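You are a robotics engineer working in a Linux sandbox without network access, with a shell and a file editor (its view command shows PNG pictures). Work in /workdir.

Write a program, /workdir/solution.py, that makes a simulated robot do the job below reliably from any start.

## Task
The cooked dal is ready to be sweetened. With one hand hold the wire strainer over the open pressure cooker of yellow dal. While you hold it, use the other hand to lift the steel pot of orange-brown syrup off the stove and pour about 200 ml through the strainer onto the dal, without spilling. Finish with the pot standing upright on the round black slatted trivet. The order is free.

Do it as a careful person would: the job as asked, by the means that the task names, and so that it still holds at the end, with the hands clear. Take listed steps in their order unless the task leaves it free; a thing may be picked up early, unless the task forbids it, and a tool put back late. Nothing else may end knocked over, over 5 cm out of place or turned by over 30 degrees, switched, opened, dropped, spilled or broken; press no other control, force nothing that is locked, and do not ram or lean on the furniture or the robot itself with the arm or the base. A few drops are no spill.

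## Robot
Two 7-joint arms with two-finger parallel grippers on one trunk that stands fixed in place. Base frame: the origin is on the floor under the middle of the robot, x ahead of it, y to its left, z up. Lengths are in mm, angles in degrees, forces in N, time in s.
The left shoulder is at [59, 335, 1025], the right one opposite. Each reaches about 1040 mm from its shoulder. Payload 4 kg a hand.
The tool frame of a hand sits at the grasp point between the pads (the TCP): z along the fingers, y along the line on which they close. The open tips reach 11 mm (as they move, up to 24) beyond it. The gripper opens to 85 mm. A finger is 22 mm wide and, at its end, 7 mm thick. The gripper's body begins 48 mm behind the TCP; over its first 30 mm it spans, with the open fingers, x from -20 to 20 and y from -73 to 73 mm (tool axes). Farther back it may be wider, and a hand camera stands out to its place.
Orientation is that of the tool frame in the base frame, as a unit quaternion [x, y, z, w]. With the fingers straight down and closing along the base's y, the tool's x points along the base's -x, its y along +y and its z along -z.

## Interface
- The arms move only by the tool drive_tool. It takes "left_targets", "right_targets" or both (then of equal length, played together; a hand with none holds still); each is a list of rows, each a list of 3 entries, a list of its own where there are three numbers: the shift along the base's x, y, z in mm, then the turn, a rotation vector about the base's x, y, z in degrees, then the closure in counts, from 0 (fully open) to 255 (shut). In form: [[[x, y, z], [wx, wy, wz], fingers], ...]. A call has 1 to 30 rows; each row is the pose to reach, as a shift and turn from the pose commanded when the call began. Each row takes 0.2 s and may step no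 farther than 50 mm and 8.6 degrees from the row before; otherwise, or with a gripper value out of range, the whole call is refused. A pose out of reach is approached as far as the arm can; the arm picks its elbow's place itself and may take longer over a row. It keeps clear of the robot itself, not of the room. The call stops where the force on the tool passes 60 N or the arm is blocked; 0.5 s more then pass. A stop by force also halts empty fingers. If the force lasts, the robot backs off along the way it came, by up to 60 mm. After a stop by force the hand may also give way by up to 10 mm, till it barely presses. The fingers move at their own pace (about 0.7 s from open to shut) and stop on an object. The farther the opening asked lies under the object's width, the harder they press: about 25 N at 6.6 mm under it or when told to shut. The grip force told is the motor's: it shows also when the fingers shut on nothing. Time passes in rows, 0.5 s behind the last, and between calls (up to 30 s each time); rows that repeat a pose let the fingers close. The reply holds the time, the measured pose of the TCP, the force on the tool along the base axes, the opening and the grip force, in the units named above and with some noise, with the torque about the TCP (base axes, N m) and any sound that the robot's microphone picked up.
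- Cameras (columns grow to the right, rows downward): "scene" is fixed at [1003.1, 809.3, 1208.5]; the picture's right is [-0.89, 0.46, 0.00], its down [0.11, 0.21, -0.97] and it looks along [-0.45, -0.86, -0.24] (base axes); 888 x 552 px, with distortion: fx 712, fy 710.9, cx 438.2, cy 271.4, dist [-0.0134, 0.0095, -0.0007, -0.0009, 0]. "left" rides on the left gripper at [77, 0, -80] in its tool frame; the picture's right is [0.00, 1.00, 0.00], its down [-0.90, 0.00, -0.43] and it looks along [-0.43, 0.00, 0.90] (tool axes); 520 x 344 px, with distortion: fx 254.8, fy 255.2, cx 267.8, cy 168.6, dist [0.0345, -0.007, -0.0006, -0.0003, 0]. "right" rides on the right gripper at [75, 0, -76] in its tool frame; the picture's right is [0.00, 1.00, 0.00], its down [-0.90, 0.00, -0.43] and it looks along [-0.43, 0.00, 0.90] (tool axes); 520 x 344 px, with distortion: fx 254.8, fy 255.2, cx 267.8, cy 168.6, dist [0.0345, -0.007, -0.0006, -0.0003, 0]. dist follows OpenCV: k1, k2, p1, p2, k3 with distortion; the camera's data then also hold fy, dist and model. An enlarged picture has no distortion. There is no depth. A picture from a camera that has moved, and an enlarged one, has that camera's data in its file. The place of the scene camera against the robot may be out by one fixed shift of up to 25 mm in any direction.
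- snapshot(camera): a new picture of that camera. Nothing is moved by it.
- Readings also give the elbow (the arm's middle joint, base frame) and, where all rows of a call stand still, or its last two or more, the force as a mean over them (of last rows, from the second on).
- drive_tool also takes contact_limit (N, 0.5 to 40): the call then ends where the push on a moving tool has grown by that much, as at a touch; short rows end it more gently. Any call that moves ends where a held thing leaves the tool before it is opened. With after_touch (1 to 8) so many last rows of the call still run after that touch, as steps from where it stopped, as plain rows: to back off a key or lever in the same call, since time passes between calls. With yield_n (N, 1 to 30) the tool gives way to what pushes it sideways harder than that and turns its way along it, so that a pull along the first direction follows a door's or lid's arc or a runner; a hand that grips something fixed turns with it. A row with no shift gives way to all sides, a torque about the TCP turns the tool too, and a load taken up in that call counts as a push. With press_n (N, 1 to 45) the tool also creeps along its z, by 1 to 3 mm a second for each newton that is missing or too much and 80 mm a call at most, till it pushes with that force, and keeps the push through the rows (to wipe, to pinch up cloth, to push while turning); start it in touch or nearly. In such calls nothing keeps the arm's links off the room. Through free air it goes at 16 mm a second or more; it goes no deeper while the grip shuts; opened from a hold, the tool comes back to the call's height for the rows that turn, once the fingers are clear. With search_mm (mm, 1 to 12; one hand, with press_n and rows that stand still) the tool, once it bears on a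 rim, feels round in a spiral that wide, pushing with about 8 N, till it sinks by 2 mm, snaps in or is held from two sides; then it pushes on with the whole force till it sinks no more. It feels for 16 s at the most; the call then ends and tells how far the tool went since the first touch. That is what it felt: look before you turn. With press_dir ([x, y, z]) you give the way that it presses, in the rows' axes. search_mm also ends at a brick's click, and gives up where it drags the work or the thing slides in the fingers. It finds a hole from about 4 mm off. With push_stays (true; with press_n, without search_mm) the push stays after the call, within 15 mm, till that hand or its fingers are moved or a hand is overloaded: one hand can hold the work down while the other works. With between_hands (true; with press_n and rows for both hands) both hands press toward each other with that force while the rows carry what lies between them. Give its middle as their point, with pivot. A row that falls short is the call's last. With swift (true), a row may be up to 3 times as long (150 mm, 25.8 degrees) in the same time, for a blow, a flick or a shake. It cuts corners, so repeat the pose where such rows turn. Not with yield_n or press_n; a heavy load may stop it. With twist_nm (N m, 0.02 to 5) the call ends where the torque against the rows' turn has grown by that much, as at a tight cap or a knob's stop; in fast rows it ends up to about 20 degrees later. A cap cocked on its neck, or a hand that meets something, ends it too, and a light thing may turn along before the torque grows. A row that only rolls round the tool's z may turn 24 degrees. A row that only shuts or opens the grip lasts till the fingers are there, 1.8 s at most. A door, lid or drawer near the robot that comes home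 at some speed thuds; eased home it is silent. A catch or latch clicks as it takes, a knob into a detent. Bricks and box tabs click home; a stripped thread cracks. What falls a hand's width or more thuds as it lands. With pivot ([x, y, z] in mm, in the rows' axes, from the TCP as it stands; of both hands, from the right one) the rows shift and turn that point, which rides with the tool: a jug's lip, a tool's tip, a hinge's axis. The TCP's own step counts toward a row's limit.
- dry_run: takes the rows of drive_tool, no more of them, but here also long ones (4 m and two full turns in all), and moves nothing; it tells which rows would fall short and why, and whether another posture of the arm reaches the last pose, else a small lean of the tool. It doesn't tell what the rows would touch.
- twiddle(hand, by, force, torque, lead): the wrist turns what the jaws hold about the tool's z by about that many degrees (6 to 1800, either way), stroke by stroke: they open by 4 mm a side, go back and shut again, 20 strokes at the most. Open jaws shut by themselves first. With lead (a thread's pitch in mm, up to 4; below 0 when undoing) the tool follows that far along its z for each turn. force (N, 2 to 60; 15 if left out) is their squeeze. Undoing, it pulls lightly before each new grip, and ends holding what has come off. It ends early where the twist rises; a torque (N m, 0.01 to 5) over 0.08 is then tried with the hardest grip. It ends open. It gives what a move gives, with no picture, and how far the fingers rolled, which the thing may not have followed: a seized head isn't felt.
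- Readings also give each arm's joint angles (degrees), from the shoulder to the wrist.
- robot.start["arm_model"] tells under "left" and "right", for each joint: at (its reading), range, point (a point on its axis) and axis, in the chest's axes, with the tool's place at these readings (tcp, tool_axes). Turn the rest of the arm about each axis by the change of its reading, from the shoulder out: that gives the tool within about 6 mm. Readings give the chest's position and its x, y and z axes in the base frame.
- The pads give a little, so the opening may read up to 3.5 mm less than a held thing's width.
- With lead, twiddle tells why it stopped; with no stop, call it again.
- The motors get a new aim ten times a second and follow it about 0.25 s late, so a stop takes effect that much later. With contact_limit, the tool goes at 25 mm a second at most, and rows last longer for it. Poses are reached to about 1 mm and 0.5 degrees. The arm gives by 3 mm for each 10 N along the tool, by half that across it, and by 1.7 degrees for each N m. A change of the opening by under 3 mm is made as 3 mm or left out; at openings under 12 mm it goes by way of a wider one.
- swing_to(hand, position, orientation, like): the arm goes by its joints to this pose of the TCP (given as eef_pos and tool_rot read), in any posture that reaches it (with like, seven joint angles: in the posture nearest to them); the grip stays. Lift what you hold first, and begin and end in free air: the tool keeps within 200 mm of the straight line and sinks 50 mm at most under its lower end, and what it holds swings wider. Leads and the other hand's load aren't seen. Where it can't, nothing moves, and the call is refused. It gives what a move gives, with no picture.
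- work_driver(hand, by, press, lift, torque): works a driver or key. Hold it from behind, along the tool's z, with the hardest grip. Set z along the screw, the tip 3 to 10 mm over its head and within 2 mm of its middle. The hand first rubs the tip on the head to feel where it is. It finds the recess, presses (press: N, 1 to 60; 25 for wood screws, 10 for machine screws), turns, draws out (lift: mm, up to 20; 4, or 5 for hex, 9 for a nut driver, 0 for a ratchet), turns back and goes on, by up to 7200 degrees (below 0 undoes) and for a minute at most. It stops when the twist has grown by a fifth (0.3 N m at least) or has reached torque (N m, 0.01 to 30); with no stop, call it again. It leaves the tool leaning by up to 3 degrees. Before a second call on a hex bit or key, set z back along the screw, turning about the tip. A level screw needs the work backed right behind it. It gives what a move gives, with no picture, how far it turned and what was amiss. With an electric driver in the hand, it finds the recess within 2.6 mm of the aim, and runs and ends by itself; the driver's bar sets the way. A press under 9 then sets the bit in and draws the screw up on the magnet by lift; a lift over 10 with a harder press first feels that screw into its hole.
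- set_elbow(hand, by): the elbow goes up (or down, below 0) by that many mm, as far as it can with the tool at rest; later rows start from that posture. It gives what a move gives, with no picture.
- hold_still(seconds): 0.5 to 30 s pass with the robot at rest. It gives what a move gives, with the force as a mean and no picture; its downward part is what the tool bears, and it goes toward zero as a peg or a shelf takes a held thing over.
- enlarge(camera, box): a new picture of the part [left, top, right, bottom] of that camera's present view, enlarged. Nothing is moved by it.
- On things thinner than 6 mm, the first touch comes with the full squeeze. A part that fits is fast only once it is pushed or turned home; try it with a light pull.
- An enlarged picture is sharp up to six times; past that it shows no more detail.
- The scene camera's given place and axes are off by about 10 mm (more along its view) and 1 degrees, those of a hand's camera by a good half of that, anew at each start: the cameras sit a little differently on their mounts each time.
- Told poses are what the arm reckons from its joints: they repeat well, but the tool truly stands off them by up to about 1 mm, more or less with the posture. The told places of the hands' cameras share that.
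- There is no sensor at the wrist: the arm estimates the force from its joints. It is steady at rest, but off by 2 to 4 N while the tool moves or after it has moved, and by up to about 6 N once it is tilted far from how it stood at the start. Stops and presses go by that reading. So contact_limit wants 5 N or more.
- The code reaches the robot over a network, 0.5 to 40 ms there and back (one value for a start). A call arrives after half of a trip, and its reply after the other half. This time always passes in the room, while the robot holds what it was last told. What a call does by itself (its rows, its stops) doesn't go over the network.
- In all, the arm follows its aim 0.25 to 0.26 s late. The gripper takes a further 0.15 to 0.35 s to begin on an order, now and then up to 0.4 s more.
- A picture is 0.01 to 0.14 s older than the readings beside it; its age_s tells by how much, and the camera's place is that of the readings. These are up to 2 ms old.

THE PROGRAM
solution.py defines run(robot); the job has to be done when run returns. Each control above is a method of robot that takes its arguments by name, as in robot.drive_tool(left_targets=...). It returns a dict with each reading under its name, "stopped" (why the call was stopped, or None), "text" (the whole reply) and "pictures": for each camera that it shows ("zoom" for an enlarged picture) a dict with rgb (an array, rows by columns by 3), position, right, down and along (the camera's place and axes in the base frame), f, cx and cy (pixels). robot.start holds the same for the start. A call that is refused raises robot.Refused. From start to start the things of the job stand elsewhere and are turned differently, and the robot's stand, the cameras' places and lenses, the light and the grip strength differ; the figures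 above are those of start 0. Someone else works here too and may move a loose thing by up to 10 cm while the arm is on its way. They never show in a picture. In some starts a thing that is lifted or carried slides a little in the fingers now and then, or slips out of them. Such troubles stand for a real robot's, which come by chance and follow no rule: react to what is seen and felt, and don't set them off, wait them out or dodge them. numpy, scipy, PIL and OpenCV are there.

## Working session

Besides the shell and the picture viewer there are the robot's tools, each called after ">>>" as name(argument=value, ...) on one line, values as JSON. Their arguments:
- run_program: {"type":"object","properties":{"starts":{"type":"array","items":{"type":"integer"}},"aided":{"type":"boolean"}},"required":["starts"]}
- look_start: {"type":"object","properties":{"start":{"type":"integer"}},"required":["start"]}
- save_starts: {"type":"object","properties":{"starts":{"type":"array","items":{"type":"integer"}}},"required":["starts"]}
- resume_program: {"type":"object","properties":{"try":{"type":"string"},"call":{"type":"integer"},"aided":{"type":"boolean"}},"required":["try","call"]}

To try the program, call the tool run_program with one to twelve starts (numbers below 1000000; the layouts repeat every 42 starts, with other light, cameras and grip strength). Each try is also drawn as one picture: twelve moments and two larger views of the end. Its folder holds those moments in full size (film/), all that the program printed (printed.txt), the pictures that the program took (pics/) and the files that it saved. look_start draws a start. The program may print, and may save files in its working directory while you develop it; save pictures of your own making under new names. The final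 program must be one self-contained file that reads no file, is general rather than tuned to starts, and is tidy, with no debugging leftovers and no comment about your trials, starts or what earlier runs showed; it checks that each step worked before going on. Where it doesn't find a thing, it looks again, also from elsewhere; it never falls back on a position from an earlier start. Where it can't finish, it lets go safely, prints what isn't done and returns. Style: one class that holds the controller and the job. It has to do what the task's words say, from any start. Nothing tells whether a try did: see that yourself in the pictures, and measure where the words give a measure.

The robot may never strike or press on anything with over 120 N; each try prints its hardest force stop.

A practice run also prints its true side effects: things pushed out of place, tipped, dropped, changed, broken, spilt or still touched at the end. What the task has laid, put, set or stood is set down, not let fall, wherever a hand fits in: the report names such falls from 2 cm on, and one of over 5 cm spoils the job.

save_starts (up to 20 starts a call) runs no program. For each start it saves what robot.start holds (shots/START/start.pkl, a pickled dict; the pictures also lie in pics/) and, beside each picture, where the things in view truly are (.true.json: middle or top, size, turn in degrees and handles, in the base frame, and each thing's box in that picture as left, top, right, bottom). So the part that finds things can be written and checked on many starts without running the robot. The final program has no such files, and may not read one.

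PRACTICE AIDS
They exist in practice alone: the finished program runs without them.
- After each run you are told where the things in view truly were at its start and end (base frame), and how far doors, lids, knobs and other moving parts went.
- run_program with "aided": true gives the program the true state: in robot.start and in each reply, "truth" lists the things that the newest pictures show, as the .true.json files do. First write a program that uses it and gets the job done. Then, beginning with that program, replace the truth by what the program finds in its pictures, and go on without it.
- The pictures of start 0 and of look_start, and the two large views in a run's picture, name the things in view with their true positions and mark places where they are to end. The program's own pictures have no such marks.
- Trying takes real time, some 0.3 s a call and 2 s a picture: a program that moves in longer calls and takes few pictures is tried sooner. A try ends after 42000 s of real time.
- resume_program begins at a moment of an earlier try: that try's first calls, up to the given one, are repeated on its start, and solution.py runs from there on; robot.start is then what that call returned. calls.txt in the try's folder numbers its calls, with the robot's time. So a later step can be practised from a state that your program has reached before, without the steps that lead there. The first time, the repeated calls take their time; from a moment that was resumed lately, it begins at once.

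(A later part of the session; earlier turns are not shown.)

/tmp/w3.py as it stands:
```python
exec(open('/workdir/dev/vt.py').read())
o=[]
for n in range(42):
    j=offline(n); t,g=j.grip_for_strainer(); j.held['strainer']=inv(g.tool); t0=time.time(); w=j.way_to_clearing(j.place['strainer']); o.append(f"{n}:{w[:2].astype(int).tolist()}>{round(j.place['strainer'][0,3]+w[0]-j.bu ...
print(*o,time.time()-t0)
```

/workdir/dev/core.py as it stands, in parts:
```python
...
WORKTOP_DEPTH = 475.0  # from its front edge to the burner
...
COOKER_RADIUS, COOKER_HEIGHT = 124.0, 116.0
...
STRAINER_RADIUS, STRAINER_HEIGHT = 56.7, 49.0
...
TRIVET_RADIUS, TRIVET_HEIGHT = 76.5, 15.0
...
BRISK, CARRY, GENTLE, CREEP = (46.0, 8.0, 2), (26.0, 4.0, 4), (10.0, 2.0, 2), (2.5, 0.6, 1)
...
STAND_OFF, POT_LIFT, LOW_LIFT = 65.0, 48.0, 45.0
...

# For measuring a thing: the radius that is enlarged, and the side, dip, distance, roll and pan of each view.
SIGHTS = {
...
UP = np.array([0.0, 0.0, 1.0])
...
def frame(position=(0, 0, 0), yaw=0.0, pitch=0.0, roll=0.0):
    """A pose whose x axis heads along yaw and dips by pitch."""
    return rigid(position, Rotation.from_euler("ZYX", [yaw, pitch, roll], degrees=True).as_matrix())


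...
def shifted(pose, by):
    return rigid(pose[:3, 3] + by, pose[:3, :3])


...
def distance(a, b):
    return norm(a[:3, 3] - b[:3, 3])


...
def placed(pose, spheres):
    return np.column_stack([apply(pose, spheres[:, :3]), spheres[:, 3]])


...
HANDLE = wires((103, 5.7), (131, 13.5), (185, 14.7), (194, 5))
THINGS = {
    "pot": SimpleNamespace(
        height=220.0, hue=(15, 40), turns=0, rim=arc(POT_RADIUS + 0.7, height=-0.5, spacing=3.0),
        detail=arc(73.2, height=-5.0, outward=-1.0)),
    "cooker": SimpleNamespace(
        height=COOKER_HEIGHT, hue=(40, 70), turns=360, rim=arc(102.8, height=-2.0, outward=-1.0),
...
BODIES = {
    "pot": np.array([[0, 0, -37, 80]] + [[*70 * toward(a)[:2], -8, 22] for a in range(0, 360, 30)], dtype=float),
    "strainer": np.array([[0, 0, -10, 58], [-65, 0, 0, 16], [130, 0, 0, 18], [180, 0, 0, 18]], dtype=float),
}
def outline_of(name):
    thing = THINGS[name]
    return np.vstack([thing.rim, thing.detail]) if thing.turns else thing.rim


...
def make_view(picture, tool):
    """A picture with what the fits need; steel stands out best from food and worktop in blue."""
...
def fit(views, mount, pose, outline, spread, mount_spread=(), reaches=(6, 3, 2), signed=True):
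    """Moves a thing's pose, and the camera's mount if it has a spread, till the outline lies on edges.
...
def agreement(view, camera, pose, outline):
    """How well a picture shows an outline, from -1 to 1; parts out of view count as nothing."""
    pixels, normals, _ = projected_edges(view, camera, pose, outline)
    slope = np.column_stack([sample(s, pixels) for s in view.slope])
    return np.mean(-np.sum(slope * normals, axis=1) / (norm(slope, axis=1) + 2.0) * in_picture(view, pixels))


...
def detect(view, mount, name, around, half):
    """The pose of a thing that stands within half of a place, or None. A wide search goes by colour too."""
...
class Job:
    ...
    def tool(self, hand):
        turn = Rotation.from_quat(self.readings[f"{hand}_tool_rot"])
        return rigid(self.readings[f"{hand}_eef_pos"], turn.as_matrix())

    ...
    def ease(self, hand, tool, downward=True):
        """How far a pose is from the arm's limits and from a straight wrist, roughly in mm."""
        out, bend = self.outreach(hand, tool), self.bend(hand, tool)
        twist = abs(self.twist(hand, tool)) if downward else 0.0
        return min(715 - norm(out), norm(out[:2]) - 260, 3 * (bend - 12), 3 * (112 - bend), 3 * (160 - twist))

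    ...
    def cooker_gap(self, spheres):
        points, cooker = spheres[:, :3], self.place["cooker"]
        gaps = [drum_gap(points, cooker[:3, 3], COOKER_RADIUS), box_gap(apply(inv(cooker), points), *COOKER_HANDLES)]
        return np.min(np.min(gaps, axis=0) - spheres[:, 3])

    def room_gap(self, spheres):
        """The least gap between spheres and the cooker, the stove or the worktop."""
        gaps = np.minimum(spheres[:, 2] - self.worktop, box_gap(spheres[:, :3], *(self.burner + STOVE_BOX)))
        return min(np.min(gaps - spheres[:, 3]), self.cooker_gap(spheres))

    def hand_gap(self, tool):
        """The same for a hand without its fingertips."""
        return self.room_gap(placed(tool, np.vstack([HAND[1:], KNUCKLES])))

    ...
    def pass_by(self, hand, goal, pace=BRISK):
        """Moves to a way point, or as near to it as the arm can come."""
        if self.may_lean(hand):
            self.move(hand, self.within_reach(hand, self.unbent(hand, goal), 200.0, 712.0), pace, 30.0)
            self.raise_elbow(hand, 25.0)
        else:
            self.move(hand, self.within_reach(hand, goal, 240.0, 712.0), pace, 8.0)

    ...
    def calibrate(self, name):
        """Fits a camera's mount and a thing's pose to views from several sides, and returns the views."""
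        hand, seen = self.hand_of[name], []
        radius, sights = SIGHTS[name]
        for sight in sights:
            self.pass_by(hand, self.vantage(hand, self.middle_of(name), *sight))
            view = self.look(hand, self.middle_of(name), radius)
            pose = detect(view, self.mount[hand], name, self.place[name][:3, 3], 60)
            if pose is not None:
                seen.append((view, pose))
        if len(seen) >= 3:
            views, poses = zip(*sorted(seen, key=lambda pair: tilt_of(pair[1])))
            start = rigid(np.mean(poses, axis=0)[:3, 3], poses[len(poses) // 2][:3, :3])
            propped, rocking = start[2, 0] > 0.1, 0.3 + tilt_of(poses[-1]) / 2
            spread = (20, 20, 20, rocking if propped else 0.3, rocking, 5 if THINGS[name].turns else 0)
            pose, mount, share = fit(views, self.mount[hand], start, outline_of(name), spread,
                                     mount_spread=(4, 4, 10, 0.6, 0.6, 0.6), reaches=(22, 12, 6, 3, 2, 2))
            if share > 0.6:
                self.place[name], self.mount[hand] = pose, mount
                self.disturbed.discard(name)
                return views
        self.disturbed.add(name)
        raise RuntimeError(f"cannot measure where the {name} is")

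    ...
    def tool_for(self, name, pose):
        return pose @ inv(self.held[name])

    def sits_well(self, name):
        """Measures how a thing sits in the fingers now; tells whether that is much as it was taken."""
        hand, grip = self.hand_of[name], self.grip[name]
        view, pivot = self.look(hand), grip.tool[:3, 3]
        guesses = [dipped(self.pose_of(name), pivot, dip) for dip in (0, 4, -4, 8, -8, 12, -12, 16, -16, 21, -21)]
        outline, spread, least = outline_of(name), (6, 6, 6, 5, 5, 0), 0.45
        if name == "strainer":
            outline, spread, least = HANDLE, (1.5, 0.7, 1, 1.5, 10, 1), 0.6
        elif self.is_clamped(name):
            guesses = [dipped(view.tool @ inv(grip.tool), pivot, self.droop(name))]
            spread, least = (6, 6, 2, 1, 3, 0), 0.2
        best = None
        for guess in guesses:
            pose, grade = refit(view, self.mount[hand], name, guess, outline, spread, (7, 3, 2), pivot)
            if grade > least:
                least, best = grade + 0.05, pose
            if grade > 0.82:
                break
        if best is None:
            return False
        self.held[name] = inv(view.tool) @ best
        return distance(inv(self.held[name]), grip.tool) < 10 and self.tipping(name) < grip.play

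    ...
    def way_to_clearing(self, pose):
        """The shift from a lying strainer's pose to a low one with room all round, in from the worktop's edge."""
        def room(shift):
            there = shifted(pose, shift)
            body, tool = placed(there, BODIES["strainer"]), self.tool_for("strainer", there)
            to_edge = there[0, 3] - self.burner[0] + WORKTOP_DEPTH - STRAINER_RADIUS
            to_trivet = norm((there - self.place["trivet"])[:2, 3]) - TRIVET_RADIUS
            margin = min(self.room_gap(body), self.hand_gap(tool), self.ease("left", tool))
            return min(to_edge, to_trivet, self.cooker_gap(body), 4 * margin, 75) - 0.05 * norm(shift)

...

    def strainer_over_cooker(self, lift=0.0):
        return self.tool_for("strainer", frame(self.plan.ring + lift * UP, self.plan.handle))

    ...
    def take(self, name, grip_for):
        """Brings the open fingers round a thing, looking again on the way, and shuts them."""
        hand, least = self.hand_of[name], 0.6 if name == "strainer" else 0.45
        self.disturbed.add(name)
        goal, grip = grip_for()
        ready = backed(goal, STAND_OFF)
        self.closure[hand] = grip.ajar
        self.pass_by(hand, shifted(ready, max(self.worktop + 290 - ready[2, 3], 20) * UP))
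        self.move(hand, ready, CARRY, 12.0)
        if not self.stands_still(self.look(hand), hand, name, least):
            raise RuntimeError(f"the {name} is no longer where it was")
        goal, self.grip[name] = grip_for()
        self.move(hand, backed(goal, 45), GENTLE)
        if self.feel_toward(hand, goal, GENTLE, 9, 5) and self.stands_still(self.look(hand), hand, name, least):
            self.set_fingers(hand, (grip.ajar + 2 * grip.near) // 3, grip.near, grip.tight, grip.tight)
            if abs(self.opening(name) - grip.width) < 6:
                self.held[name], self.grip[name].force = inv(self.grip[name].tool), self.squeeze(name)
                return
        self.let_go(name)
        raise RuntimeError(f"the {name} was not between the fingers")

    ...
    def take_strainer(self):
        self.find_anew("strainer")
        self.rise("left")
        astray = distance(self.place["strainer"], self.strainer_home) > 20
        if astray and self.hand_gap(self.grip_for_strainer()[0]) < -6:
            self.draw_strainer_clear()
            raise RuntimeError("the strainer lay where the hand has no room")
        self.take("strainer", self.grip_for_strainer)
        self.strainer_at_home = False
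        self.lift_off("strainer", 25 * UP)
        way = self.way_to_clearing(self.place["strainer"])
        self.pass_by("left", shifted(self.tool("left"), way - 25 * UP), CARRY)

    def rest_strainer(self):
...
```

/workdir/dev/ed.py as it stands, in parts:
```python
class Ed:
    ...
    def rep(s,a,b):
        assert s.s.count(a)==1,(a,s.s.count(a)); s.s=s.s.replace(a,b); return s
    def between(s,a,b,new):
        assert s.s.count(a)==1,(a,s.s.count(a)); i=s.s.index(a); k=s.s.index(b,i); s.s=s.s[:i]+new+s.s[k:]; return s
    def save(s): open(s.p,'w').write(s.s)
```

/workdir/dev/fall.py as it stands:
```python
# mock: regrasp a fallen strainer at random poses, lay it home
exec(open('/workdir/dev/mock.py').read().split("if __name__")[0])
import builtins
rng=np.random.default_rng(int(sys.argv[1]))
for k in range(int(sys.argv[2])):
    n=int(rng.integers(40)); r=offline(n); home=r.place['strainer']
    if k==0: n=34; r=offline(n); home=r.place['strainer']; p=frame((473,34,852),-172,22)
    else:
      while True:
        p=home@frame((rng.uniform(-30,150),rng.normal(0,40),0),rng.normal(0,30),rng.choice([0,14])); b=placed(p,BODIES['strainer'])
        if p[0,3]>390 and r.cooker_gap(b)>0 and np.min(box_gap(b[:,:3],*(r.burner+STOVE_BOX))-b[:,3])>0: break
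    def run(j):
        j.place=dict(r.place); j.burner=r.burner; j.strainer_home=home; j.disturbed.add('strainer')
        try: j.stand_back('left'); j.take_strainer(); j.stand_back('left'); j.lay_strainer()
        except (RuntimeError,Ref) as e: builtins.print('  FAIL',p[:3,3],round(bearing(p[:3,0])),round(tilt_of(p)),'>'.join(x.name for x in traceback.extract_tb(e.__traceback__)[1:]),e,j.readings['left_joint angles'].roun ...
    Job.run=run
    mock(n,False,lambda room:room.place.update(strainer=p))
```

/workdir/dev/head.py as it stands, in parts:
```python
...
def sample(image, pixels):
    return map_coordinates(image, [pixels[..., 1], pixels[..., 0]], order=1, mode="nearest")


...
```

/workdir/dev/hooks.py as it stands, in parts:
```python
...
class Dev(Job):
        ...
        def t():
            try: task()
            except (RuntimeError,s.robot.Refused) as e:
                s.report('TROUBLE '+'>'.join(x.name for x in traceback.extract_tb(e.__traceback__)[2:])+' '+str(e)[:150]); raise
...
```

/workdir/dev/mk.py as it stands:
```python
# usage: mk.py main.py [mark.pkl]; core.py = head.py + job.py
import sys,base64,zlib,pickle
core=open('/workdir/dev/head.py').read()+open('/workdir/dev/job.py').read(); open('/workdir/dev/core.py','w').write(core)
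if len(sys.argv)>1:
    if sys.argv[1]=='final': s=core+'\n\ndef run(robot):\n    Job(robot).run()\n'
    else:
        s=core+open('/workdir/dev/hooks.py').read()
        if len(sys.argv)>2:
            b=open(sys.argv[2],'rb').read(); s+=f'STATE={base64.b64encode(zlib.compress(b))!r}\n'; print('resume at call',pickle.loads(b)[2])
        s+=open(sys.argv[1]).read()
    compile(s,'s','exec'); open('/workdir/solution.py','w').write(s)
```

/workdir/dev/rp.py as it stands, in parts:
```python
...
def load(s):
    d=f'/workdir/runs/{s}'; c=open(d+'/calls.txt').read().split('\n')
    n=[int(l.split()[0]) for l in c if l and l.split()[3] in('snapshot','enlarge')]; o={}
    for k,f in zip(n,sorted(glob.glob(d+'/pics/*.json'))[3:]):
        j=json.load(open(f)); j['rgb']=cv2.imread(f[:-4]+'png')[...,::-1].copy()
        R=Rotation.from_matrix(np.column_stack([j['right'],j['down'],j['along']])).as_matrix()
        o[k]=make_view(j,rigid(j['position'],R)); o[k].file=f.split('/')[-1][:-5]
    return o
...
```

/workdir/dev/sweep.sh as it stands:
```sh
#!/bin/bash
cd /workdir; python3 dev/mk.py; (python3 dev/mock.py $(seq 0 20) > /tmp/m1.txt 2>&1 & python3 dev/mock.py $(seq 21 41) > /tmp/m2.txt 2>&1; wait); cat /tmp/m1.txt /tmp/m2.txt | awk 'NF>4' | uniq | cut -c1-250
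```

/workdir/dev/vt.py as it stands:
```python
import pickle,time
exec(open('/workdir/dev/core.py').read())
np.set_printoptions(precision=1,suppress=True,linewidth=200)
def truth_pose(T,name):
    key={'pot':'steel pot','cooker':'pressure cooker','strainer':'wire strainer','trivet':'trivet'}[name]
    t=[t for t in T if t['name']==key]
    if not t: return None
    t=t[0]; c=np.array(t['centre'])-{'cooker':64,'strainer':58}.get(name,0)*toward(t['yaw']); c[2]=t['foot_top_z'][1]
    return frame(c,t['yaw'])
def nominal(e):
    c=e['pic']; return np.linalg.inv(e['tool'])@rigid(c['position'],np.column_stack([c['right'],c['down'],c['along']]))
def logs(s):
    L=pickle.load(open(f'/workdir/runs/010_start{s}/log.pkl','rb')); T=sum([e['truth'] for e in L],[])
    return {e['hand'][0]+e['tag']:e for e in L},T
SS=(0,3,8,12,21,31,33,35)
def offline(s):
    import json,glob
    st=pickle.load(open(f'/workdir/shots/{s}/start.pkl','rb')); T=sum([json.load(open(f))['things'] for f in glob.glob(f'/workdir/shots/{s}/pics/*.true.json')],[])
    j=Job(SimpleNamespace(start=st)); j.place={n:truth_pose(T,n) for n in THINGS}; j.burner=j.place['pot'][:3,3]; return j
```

```bash
cd /workdir; python3 dev/mk.py final; for s in 34 39 81 41 24 101 658 874 990 3; do echo "== $s"; grep -E "TROUBLE|seat.*\| pot" runs/031_start$s/log.txt | cut -c1-150 | sed 's/ d[0-9.]*mm \[[^]]*\]//; s/yaw 0 //'; done
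```

```text
== 34
[57 t114 r148] seat True q0.84 tip1.2 off2.2 w73.3 g18 | pot err [ 0.7  0.2 -4.3] tilt 1.8/2
[61 t125 r428] seat True q0.93 tip2.1 off4.1 w73.3 g18 | pot err [ -5.5  -4.4 -19.1] tilt 9.5/10
[67 t132 r669] seat True q0.83 tip2.5 off3.9 w73.3 g18 | pot err [ -5.5  -3.8 -19.2] tilt 9.1/10
[70 t135 r747] seat True q1.00 tip2.6 off4.0 w73.3 g18 | pot err [-0.3 -1.1 -3.9] tilt 0.8/1
== 39
[40 t74 r91] TROUBLE f>take_strainer>take the strainer was not between the fingers
[79 t154 r194] seat True q0.79 tip1.3 off0.8 w72.5 g23 | pot err [-3.2 -0.8 -1.1] tilt 0.2/0
[83 t164 r420] seat True q0.84 tip1.9 off4.5 w73.1 g22 | pot err [ -4.2  -5.9 -11.7] tilt 5.4/6
[89 t171 r665] seat True q0.88 tip2.0 off4.4 w73.1 g22 | pot err [ -3.6  -6.2 -11.5] tilt 5.3/6
[92 t173 r731] seat True q0.93 tip1.6 off4.4 w73.1 g22 | pot err [-1.9 -3.  -1.9] tilt 0.4/1
== 81
[15 t28 r34] TROUBLE f>survey>g2>gauge>gauge>calibrate>calibrate cannot measure where the pot is
[54 t95 r120] TROUBLE f>take_strainer>take the strainer was not between the fingers
[96 t180 r457] TROUBLE f>clamp_pot>lift_off the pot did not follow the fingers
[126 t245 r549] seat True q0.71 tip1.2 off1.1 w72.5 g44 | pot err [-3.2  1.5 -0.7] tilt 0.6/0
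[128 t251 r560] seat True q0.86 tip1.1 off0.9 w72.5 g43 | pot err [-2.2 -2.  -2. ] tilt 1.3/1
[134 t258 r574] seat True q0.88 tip0.6 off1.0 w72.5 g43 | pot err [-2.2 -1.8 -2.4] tilt 0.7/1
[137 t260 r580] seat True q0.81 tip1.0 off0.9 w72.5 g43 | pot err [-2.6 -2.  -1.6] tilt 0.5/1
[159 t301 r647] seat True q0.83 tip1.2 off0.9 w72.0 g43 | pot err [-2.5 -2.1 -2.7] tilt 1.7/1
[161 t308 r758] seat True q0.65 tip6.8 off3.3 w69.2 g27 | pot err [ -7.4   0.7 -11.2] tilt 6.7/6
== 41
[57 t119 r152] seat True q0.62 tip1.0 off0.9 w72.4 g22 | pot err [-2.6  0.9  0.2] tilt 0.1/0
[61 t129 r400] seat True q0.79 tip0.3 off0.2 w72.4 g22 | pot err [ -3.7  -7.6 -18.4] tilt 8.6/10
[67 t135 r584] seat True q0.86 tip0.9 off0.3 w72.4 g22 | pot err [ -3.8  -7.9 -16.9] tilt 9.9/10
[70 t137 r646] seat True q0.71 tip0.8 off0.4 w72.4 g23 | pot err [-1.8 -1.9 -1. ] tilt 0.2/0
== 24
[58 t115 r143] seat True q0.79 tip1.1 off0.9 w71.9 g21 | pot err [-2.7  1.   0.4] tilt 0.8/0
[62 t124 r351] seat True q0.85 tip1.5 off2.0 w73.2 g19 | pot err [ -3.6  -5.7 -16.4] tilt 8.5/9
[68 t130 r525] seat True q0.85 tip1.2 off1.8 w73.2 g19 | pot err [ -3.2  -6.8 -17.3] tilt 9.1/9
[71 t133 r597] seat True q0.89 tip1.3 off1.7 w73.2 g19 | pot err [-0.8 -1.  -1. ] tilt 0.4/0
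== 101
[42 t74 r93] TROUBLE f>take_strainer>pass_by>move>drive>check_loads the strainer slipped out of the fingers
[82 t149 r187] seat True q0.93 tip1.2 off0.4 w72.5 g32 | pot err [-3.5  0.4 -1.6] tilt 1.1/1
[85 t158 r271] seat True q0.87 tip0.1 off3.6 w72.5 g32 | pot err [-2.3 -2.  -2.3] tilt 0.4/1
[91 t164 r293] seat True q0.96 tip0.5 off3.4 w72.5 g31 | pot err [-3.2 -2.1 -1.9] tilt 0.8/1
[94 t166 r298] seat True q0.91 tip1.0 off3.1 w72.5 g32 | pot err [-3.  -1.9 -1. ] tilt 0.2/0
[114 t198 r357] seat True q0.91 tip0.7 off3.2 w72.5 g31 | pot err [-2.5 -2.5 -2.2] tilt 1.0/1
[117 t205 r368] seat True q0.87 tip1.0 off3.1 w72.5 g31 | pot err [-3.5  1.4 -1.6] tilt 0.8/1
== 658
[42 t76 r93] TROUBLE f>take_strainer>pass_by>move>drive>check_loads the strainer slipped out of the fingers
[65 t116 r140] TROUBLE f>take_strainer>take the strainer was not between the fingers
[104 t197 r247] seat True q0.76 tip1.0 off0.4 w72.4 g34 | pot err [-1.3  0.6 -2. ] tilt 0.7/0
[107 t205 r261] seat True q0.76 tip1.1 off0.3 w72.4 g35 | pot err [-0.3 -2.6 -2.1] tilt 1.1/0
[113 t212 r276] seat True q0.81 tip1.0 off0.2 w72.4 g34 | pot err [-0.2 -2.7 -2.2] tilt 1.0/0
[116 t214 r282] seat True q0.81 tip0.6 off0.2 w72.4 g34 | pot err [-0.4 -1.2 -2.2] tilt 0.3/0
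[137 t254 r406] seat True q0.83 tip0.2 off0.3 w72.4 g34 | pot err [-0.5 -1.4 -1.7] tilt 0.3/0
[139 t259 r428] seat True q0.72 tip1.7 off2.8 w72.0 g33 | pot err [-0.3 -0.4 -3. ] tilt 1.3/1
== 874
[39 t74 r93] TROUBLE f>take_strainer>take the strainer was not between the fingers
[78 t151 r193] seat True q0.56 tip1.3 off1.1 w72.0 g37 | pot err [-2.7  0.  -1.5] tilt 1.0/1
[81 t160 r208] seat True q0.87 tip1.1 off1.0 w72.0 g38 | pot err [-2.5 -2.  -2. ] tilt 0.8/1
[87 t167 r225] seat True q0.92 tip0.9 off1.2 w72.0 g37 | pot err [-2.1 -1.9 -2.3] tilt 0.6/1
[90 t169 r262] seat True q0.87 tip2.3 off3.3 w71.3 g34 | pot err [-2.2 -2.3 -5.1] tilt 1.6/2
[131 t242 r423] TROUBLE clear_hands>f>return_strainer the strainer did not lie as before
[140 t262 r458] TROUBLE clear_hands>f>return_strainer>lay_strainer>require_strainer the strainer has turned in the fingers
[146 t274 r476] seat True q0.94 tip2.7 off2.9 w71.3 g33 | pot err [-2.7 -2.2 -5.9] tilt 2.9/3
[149 t281 r489] seat True q0.62 tip3.1 off2.9 w71.3 g34 | pot err [-3.7  0.2 -4.1] tilt 2.7/2
== 990
[58 t116 r147] seat True q0.71 tip1.1 off1.2 w72.0 g31 | pot err [-1.9  1.3 -0.1] tilt 0.3/0
[61 t124 r160] seat True q0.92 tip0.4 off0.6 w72.0 g30 | pot err [-2.  -1.2 -2.3] tilt 0.6/1
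[67 t130 r171] seat True q0.92 tip0.6 off0.6 w72.0 g30 | pot err [-1.9 -1.3 -2.2] tilt 0.7/1
[70 t132 r175] seat True q0.83 tip0.7 off0.6 w72.0 g30 | pot err [-1.4 -1.1 -1.1] tilt 0.2/0
[92 t171 r243] seat True q0.94 tip0.4 off0.7 w72.0 g30 | pot err [-2.  -1.8 -3. ] tilt 0.9/1
[95 t179 r268] seat True q0.66 tip0.9 off2.8 w72.5 g32 | pot err [-2.5  1.   0.2] tilt 0.7/0
== 3
[56 t108 r143] seat True q0.81 tip0.8 off1.3 w72.6 g37 | pot err [-1.1  0.7  0.2] tilt 0.6/0
[60 t118 r162] seat True q0.77 tip2.5 off3.2 w71.1 g34 | pot err [-2.9 -0.6 -4.6] tilt 2.9/3
[66 t125 r180] seat True q0.85 tip2.7 off2.9 w71.1 g33 | pot err [-3.3 -1.1 -4.8] tilt 3.2/3
[69 t127 r185] seat True q0.88 tip2.0 off3.0 w71.1 g33 | pot err [-0.3  0.9 -1.1] tilt 0.6/0
[89 t157 r238] seat True q0.68 tip2.6 off3.2 w71.1 g33 | pot err [-2.3 -0.5 -4.1] tilt 2.6/2
[93 t167 r255] seat True q0.66 tip2.6 off3.1 w71.4 g34 | pot err [-1.9  0.8 -3.9] tilt 2.9/3
```

```bash
cd /workdir; awk '$1>=88 && $1<=97' runs/031_start81/trace.txt | cut -c1-190 | sed 's/q\[[^]]*\]//'; tail -4 runs/031_start81/trace.txt | cut -c1-190| sed 's/q\[[^]]*\]//'; echo; awk '$1>=92 && $1<=108' runs/031_start874/trace.txt | cut -c1-200| sed 's/q\[[^]]*\]//'; sed -n '/^\[9[2-9]/,/^\[141/p' runs/031_start874/log.txt | grep -v MARK | cut -c1-150 | head -14
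```

```text
88 drive r f>clamp_pot>take>feel_toward>drive n6 t165.6 real2.6 p[856.3  45.1 981.1]  w85.2 g0.1 F[-1.1 -0.6  1.8] 
89 snaps r f>clamp_pot>take>look>look n0 t0.0 real1.1 p[0]  wNone gNone F[0] 
90 drive r sweeten>f>clamp_pot>take>set_fingers n4 t167.6 real2.4 p[856.4  45.  980.7]  w72.5 g43.2 F[0.6 0.2 2.4] 
91 drive r sweeten>f>clamp_pot>lift_off>drive n6 t170.0 real3.5 p[ 856.5   46.4 1005.5]  w72.5 g43.3 F[ 0.9 -2.7 -5.7] 
92 drive r sweeten>f>clamp_pot>lift_off>drive n6 t171.7 real49.6 p[ 856.1   44.5 1029.3]  w82.5 g45.3 F[ 1.7 -0.2 -7.1] 
93 drive r clamp_pot>lift_off>rest_pot>move>drive n4 t173.0 real52.8 p[ 856.3   44.2 1017. ]  w82.5 g44.7 F[ 0.  -0.4 -2.6] 
94 drive r f>clamp_pot>lift_off>rest_pot>set_fingers n2 t173.9 real32.3 p[ 856.2   45.2 1016.5]  w85.2 g0.0 F[ 0.3 -1.1 -0.1] 
95 drive r f>clamp_pot>lift_off>rest_pot>drive n15 t178.2 real97.9 p[856.8  43.3 978.6]  w85.2 g0.2 F[ 0.9 -1.1  2. ] 
96 drive r lift_off>let_go>pass_by>move>drive n8 t180.3 real6.9 p[791.8  38.1 982. ]  w85.2 g0.1 F[ 2.7 -0.7  1. ] 
97 drive l carry_strainer_over>carry_over>pass_by>move>drive n6 t182.1 real3.1 p[ 589.4  319.9 1068.3]  w14.0 g45.2 F[ 0.9  2.4 -1.1] 
159 snaps r return_pot>sits_well>sits_well>look>look n0 t0.0 real1.1 p[0]  wNone gNone F[0] 
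160 drive r carry_over>travel>pass_by>move>drive n27 t307.8 real109.0 p[ 848.6   39.5 1027.5]  w69.2 g27.1 F[ 1.4 -1.1 -7.3] 
161 snaps r return_pot>sits_well>sits_well>look>look n0 t0.0 real2.4 p[0]  wNone gNone F[0] 
162 drive r f>return_pot>lower_onto>move>drive n5 t309.3 real46.2 p[845.1  40.2 981.9]  w69.2 g26.5 F[ 2.7 -1.8 -6.6] 

92 drive r stand_back>carry_over>pass_by>move>drive n4 t170.0 real11.1 p[ 444.3 -429.6 1030. ]  w71.3 g33.2 F[ 0.2  0.8 -7.9] 
93 drive r carry_over>travel>pass_by>move>drive n6 t171.7 real10.8 p[ 392.7 -487.8 1029.7]  w71.3 g33.7 F[ 0.9  0.8 -6.1] 
94 snaps l lay_strainer>sits_well>sits_well>look>look n0 t0.0 real1.5 p[0]  wNone gNone F[0] 
95 drive l carry_strainer_over>carry_over>pass_by>move>drive n8 t173.9 real11.5 p[ 534.2 -224.  1069.8]  w14.0 g39.0 F[ 0.3 -0.2 -1.9] 
96 drive l carry_over>travel>pass_by>move>drive n17 t177.8 real6.6 p[ 509.1  126.1 1069.8]  w14.0 g38.3 F[-0.4 -0.6 -1. ] 
97 snaps l require_strainer>sits_well>sits_well>look>look n0 t0.0 real2.5 p[0]  wNone gNone F[0] 
98 drive l return_strainer>lay_strainer>pass_by>move>drive n10 t180.4 real4.3 p[508.9 124.9 898.6]  w14.0 g38.8 F[-0.3  0.5 -2.3] 
99 drive l return_strainer>lay_strainer>pass_by>move>drive n7 t182.3 real3.0 p[468.9  35.4 889.8]  w14.0 g39.3 F[0.4 2.  0.1] 
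100 snaps l require_strainer>sits_well>sits_well>look>look n0 t0.0 real1.3 p[0]  wNone gNone F[0] 
101 drive l return_strainer>lay_strainer>lower_onto>move>drive n4 t184.4 real3.3 p[468.8  36.1 866.1]  w14.0 g39.0 F[ 0.4  1.  -0.2] 
102 drive l return_strainer>lay_strainer>lower_onto>feel_toward>drive n5 t186.0 real2.7 p[471.   34.5 858.2]  w14.0 g38.2 F[-0.9  0.8  2.6] 
103 drive l f>return_strainer>lay_strainer>let_go>set_fingers n4 t188.8 real3.9 p[469.4  35.  853.8]  w55.4 g0.0 F[-0.2  2.1  0.3] 
104 drive l lay_strainer>let_go>pass_by>move>drive n8 t191.0 real4.0 p[444.4  59.  909.4]  w55.4 g0.0 F[ 0.3  0.4 -2. ] 
105 drive l rise>lift_to>pass_by>move>drive n5 t192.7 real2.3 p[ 444.6   59.6 1090. ]  w55.4 g0.1 F[ 0.2  0.2 -2.2] 
106 drive l return_strainer>find>find>rise>set_fingers n1 t194.0 real1.8 p[ 444.7   59.4 1089.9]  w85.3 g0.2 F[-0.2  0.5 -2.2] 
107 drive l find>find>pass_by>move>drive n24 t199.4 real7.0 p[ 428.7   62.4 1107.9]  w85.3 g0.0 F[-0.1  0.9 -2.1] 
108 snaps l return_strainer>find>find>look>look n0 t0.0 real2.5 p[0]  wNone gNone F[0] 
[94 t172 r288] seat True q0.89 tip2.9 off0.2 d0.1mm [ 0.  -0.1] w13.7 g39 | stra err [  0.3  -0.3 -10.3] yaw 0 tilt 2.9/3
[97 t178 r308] seat True q1.00 tip11.0 off0.3 d11.3mm [ 0.1 -8.1] w14.0 g38 | stra err [  0.1   0.4 -28.3] yaw 0 tilt 8.2/8
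[100 t182 r317] seat True q0.98 tip11.1 off0.3 d0.2mm [ 0.  -0.1] w14.0 g39 | stra err [-2.   1.3 -0.6] yaw -0 tilt 0.3/1
[108 t199 r346] find | stra err [ -4.9   4.9 -19.2] yaw -1 tilt 14.0/14
[110 t201 r350] find | stra err [ -5.    5.9 -20.1] yaw -1 tilt 14.0/14
[119 t219 r384] cal | stra err [ -5.    5.1 -20.1] yaw -1 tilt 13.9/14
[124 t233 r407] still True 0.88 | stra err [ -6.3   4.6 -20.2] yaw -1 tilt 13.9/14
[127 t237 r414] still True 0.88 | stra err [ -5.4   4.  -19.8] yaw -0 tilt 13.9/14
[130 t241 r421] seat True q1.00 tip0.2 off0.2 d0.3mm [ 0.1 -0.1] w13.7 g39 | stra err [ -6.7   4.5 -21.1] yaw -0 tilt 13.7/14
[131 t242 r423] TROUBLE clear_hands>f>return_strainer the strainer did not lie as before
[132 t242 r425] seat False q0.75 tip23.7 off0.2 d32.8mm [  0.1 -23.6] w14.0 g26 | stra err [  3.1  -4.6 -42.7] yaw -0 tilt 9.8/16
[135 t247 r434] seat False q0.92 tip30.4 off0.2 d9.7mm [-0.  -6.8] w14.0 g38 | stra err [ -0.5  -1.1 -24.3] yaw -0 tilt 6.7/9
[140 t262 r458] TROUBLE clear_hands>f>return_strainer>lay_strainer>require_strainer the strainer has turned in the fingers
[144 t270 r471] find | stra err [ 1.2  0.5 -1. ] yaw -1 tilt 0.0/0
```

```bash
cd /workdir; head -5 runs/031_start81/log.txt | cut -c1-150; cat > /tmp/p3.py <<'E'
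exec(open('/workdir/dev/vt.py').read())
import glob
fs=sorted(glob.glob('/workdir/runs/031_start81/v0[0-3]*_r_*.pkl'))[:12]; ims=[]
for f in fs:
    e=pickle.load(open(f,'rb')); v=make_view(e['pic'],e['tool']); ims.append(cv2.resize(v.rgb,(390,258)))
    if 'calibrate' not in f: print(f[-25:]); continue
    p=detect(v,e['mount'],'pot',e['place']['pot'][:3,3],60)
    print(f[-25:],e['place']['pot'][:3,3],None if p is None else (p[:3,3],[round(float(agreement(v,v.tool@e['mount'],p,x)),2) for x in (THINGS['pot'].rim,THINGS['pot'].detail)]))
cv2.imwrite('/workdir/dev/o.png',np.vstack([np.hstack(ims[:3]),np.hstack(ims[3:6])])[...,::-1])
E
python3 /tmp/p3.py
```

```text
[15 t28 r34] TROUBLE f>survey>g2>gauge>gauge>calibrate>calibrate cannot measure where the pot is
[29 t49 r63] cal | pot err [0.1 0.9 0.5] yaw 0 tilt 0.2/0
[29 t49 r63] gauge 501
[31 t53 r69] find | cook err [ 0.4  0.7 -0.1] yaw -0 tilt 0.0/0
[43 t76 r102] cal | stra err [ 0.3  0.2 -1.1] yaw 0 tilt 0.1/0
start81/v003_r_search.pkl
start81/v005_r_search.pkl
rt81/v008_r_calibrate.pkl [ 920.1   53.  1019.3] (array([ 920.9,   50.8, 1018.4]), [0.62, 0.91])
rt81/v011_r_calibrate.pkl [ 920.1   53.  1019.3] (array([ 920.6,   53.2, 1018.5]), [0.85, 0.9])
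rt81/v013_r_calibrate.pkl [ 920.1   53.  1019.3] (array([ 921.3,   52.8, 1018. ]), [0.95, 0.91])
rt81/v015_r_calibrate.pkl [ 920.1   53.  1019.3] (array([ 922. ,   50.9, 1016.3]), [0.83, 0.91])
start81/v017_r_search.pkl
start81/v019_r_search.pkl
rt81/v022_r_calibrate.pkl [ 921.    52.1 1018.8] (array([ 920.9,   51.1, 1017.9]), [0.63, 0.91])
rt81/v025_r_calibrate.pkl [ 921.    52.1 1018.8] (array([ 920.8,   52.7, 1018.7]), [0.85, 0.91])
rt81/v027_r_calibrate.pkl [ 921.    52.1 1018.8] (array([ 920.8,   52.4, 1016.6]), [0.96, 0.92])
rt81/v029_r_calibrate.pkl [ 921.    52.1 1018.8] (array([ 921.6,   51.9, 1016.9]), [0.83, 0.91])
```

View /workdir/dev/o.png

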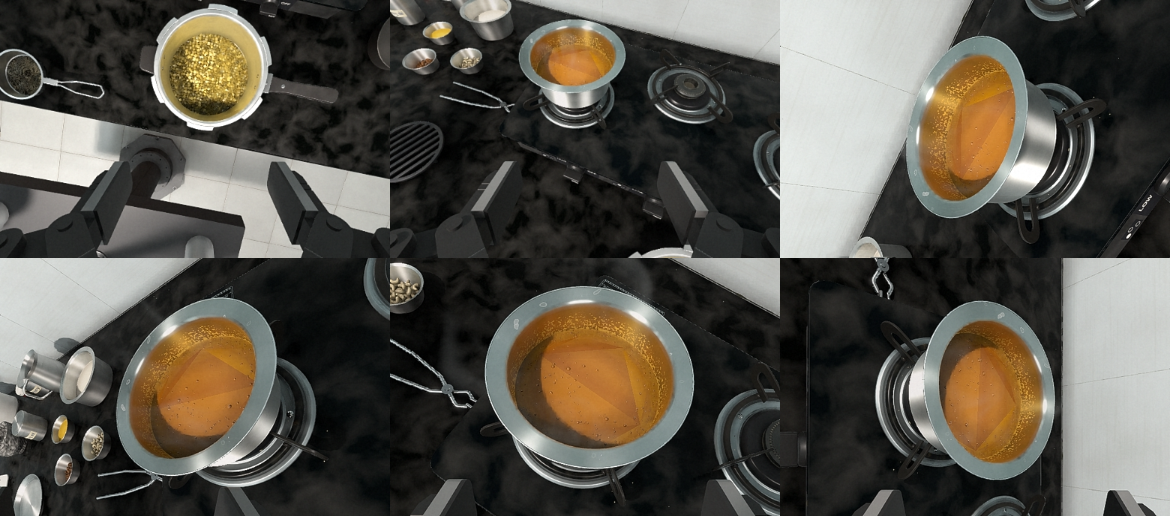

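```bash
cd /workdir; cat > /tmp/p4.py <<'E'
exec(open('/workdir/dev/vt.py').read())
import glob,sys
for d in sys.argv[1:]:
    fs=sorted(glob.glob(f'/workdir/runs/{d}/v*_r_calibrate.pkl')); o=[]
    for i in range(0,min(len(fs)-3,12),4):
        E=[pickle.load(open(f,'rb')) for f in fs[i:i+4]]; V=[make_view(e['pic'],e['tool']) for e in E]; e=E[0]
        P=[detect(v,e['mount'],'pot',e['place']['pot'][:3,3],60) for v in V]; V=[v for v,p in zip(V,P) if p is not None]; P=[p for p in P if p is not None]
        go=lambda V:fit(V,e['mount'],frame(np.mean(P,axis=0)[:3,3]),outline_of('pot'),(20,20,20,.3,.3,0),mount_spread=(4,4,10,.6,.6,.6),reaches=(22,12,6,3,2,2))
        p,m,s=go(V); t=truth_pose(e['truth'],'pot')
        for v in V[2:]: v.tool=shifted(v.tool,(20,20,0))
        o.append(f'{s:.2f} {p[:3,3]-t[:3,3]} moved:{go(V)[2]:.2f}')
    print(d,*o)
E
python3 /tmp/p4.py 031_start81 031_start39 031_start658 & python3 /tmp/p4.py 023_start0 023_start27 031_start41 031_start990; wait
```

```text
031_start81 0.58 [0.2 0.2 0.9] moved:0.15 0.89 [0.1 0.9 0.5] moved:0.21 0.90 [-0.6  0.7  0.5] moved:0.13
031_start39 0.84 [-1.4 -1.   1.5] moved:0.34
031_start658 0.90 [0.4 0.1 0.1] moved:0.22
023_start0 0.84 [-1.  -0.3  0.7] moved:0.30 0.89 [-1.7 -0.6  2.2] moved:0.24
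023_start27 0.90 [ 0.3 -0.3  0.5] moved:0.24 0.94 [-0.2 -0.6  0.9] moved:0.16
031_start41 0.95 [-0.7 -0.6  1.1] moved:0.13
031_start990 0.94 [ 0.5 -0.   0.5] moved:0.20
```

```bash
cd /workdir/dev; python3 - <<'E'
from ed import Ed
h=Ed('head.py')
h.rep('''# For measuring a thing:''','''ON_EDGES = {"pot": 0.45, "strainer": 0.6}  # the share of an outline that has to lie on edges for a fit to count
# For measuring a thing:''').save()
j=Ed('job.py')
j.rep('if share > 0.6:','if share > ON_EDGES[name]:')
j.rep('hand, least = self.hand_of[name], 0.6 if name == "strainer" else 0.45','hand, least = self.hand_of[name], ON_EDGES[name]')
j.rep('outline_of(name), (6, 6, 6, 5, 5, 0), 0.45','outline_of(name), (6, 6, 6, 5, 5, 0), ON_EDGES[name]')
j.rep('outline, spread, least = HANDLE, (1.5, 0.7, 1, 1.5, 10, 1), 0.6','outline, spread = HANDLE, (1.5, 0.7, 1, 1.5, 10, 1)')
j.between('''        def room(shift):
            there = shifted(pose, shift)''','''    def strainer_over_cooker''','''        lifted = shifted(pose, LOW_LIFT * UP)

        def margin(there):
            tool = self.tool_for("strainer", there)
            return min(self.room_gap(placed(there, BODIES["strainer"])), self.hand_gap(tool), self.ease("left", tool))

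        def room(shift):
            there = shifted(lifted, shift)
            to_edge = there[0, 3] - self.burner[0] + WORKTOP_DEPTH - STRAINER_RADIUS
            to_trivet = norm((there - self.place["trivet"])[:2, 3]) - TRIVET_RADIUS
            to_cooker = self.cooker_gap(placed(there, BODIES["strainer"]))
            on_the_way = min(margin(shifted(lifted, part * shift)) / part for part in (0.25, 0.5, 1.0))
            return min(to_edge, to_trivet, to_cooker, 4 * on_the_way, 75) - 0.05 * norm(shift)

        return max(np.array(list(product(range(0, 121, 20), range(-60, 151, 30), [0]))), key=room) + LOW_LIFT * UP

''')
j.rep('''        astray = distance(self.place["strainer"], self.strainer_home) > 20
        if astray and''','''        on_worktop = norm((self.place["strainer"] - self.place["cooker"])[:2, 3]) > COOKER_RADIUS
        astray = distance(self.place["strainer"], self.strainer_home) > 20
        if on_worktop and astray and''')
j.rep('''        way = self.way_to_clearing(self.place["strainer"])
        self.pass_by("left", shifted(self.tool("left"), way - 25 * UP), CARRY)
''','''        if on_worktop:
            way = self.way_to_clearing(self.place["strainer"])
            self.pass_by("left", shifted(self.tool("left"), way - 25 * UP), CARRY)
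''').save()
E
cd ..; dev/sweep.sh; awk 'length>120' dev/core.py; python3 /tmp/w3.py; (timeout 100 python3 dev/fall.py 1 30 & timeout 100 python3 dev/fall.py 2 30; wait) 2>&1 | awk 'NF>4' | cut -c1-220; python3 -m pyflakes dev/core.py 2>&1 | head
```

```text
6 198 l h60/60 survey/l:limJ7=4.0
9 216 r h70/80 set_pot_down/l:limJ6=3.4 -/l:limJ6=4.9
26 216 r h70/80 set_pot_down/l:limJ6=5.9 -/l:limJ6=5.7
28 221 l h70/110 pour/r:load=13.1
41 217 l h60/60 survey/r:limJ6=2.2
0:[80, 0]>148 1:[60, 150]>132 2:[40, 120]>106 3:[60, 0]>136 4:[40, 0]>145 5:[60, 120]>126 6:[20, 30]>137 7:[80, 90]>146 8:[100, -30]>135 9:[40, 90]>106 10:[20, 30]>140 11:[100, 0]>133 12:[80, -60]>135 13:[60, 0]>141 14:[40, 120]>106 15:[80, 150]>146 16:[80, 0]>143 17:[60, 60]>129 18:[60, 30]>126 19:[40, 120]>106 20:[100, 0]>133 21:[40, 0]>136 22:[60, 60]>127 23:[40, 120]>106 24:[80, 150]>146 25:[60, 150]>126 26:[40, 90]>106 27:[80, 150]>146 28:[60, 150]>126 29:[80, 120]>137 30:[80, 30]>146 31:[0, 30]>231 32:[60, -30]>126 33:[0, -60]>168 34:[120, 150]>251 35:[0, 30]>138 36:[60, 60]>131 37:[80, 60]>137 38:[80, 150]>146 39:[80, 0]>146 40:[60, 150]>126 41:[120, 150]>186 0.04925656318664551
13 73 r None take_strainer/l:room=-4.7
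  FAIL [422.8  97.  849. ] -115 14 take_strainer the strainer lay where the hand has no room [ 21.  25.   6. 120.  -4.  36.  -9.]
34 62 r None take_strainer/l:limJ4=4.5
  FAIL [450.7  54.6 849. ] -93 0 take_strainer the strainer lay where the hand has no room [14. 36.  1. 97. -1. 47. 99.]
33 91 r None take_strainer/l:limJ7=2.8
15 70 r None take_strainer/l:sgap=-4.2
8 56 r None take_strainer/l:limJ6=0.1
  FAIL [564.9 175.2 849. ] 22 14 take_strainer the strainer lay where the hand has no room [ 42.  30.  30. 114. -22.  41. -40.]
24 70 r None take_strainer/l:room=-7.2
  FAIL [508.3 209.3 849. ] -80 14 take_strainer the strainer lay where the hand has no room [ 30.  24.   7. 122.  -5.  35.  25.]
  FAIL [433.3  21.7 849. ] -106 14 take_strainer the strainer lay where the hand has no room [ 22.  32.   2. 105.  -2.  43.  96.]
  FAIL [527.2  94.5 849. ] -117 0 take_strainer the strainer lay where the hand has no room [ 27.  35.  21. 102. -17.  46.  -1.]
31 72 r None take_strainer/l:sgap=-7.2
0 70 r None take_strainer/l:room=-0.6
python3.13: No module named pyflakes
```

```bash
cd /workdir; python3 dev/mk.py final; cp solution.py dev/solution_v11.py; cp dev/job.py dev/job_v11.py; cp dev/head.py dev/head_v11.py; tail -4 solution.py; grep -n "open(\|pickle\|truth" solution.py; python3 - <<'E'
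import ast,re,random
s=open('/workdir/solution.py').read(); t=ast.parse(s)
names=[n.name for n in ast.walk(t) if isinstance(n,ast.FunctionDef)]+[x.id for n in t.body if isinstance(n,ast.Assign) for x in ast.walk(n.targets[0]) if isinstance(x,ast.Name)]
print('unused',[n for n in names if len(re.findall(r'\b'+n+r'\b',s))<2])
v=random.SystemRandom().sample(range(2000,1000000),10); print(v,[x%42 for x in v])
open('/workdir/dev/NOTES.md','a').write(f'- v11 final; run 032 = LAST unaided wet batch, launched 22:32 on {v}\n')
E
```

```text
def run(robot):
    Job(robot).run()
unused ['__init__']
[831987, 22196, 344951, 238293, 675607, 448975, 320626, 973855, 478780, 169661] [9, 20, 5, 27, 37, 37, 40, 1, 22, 23]
```

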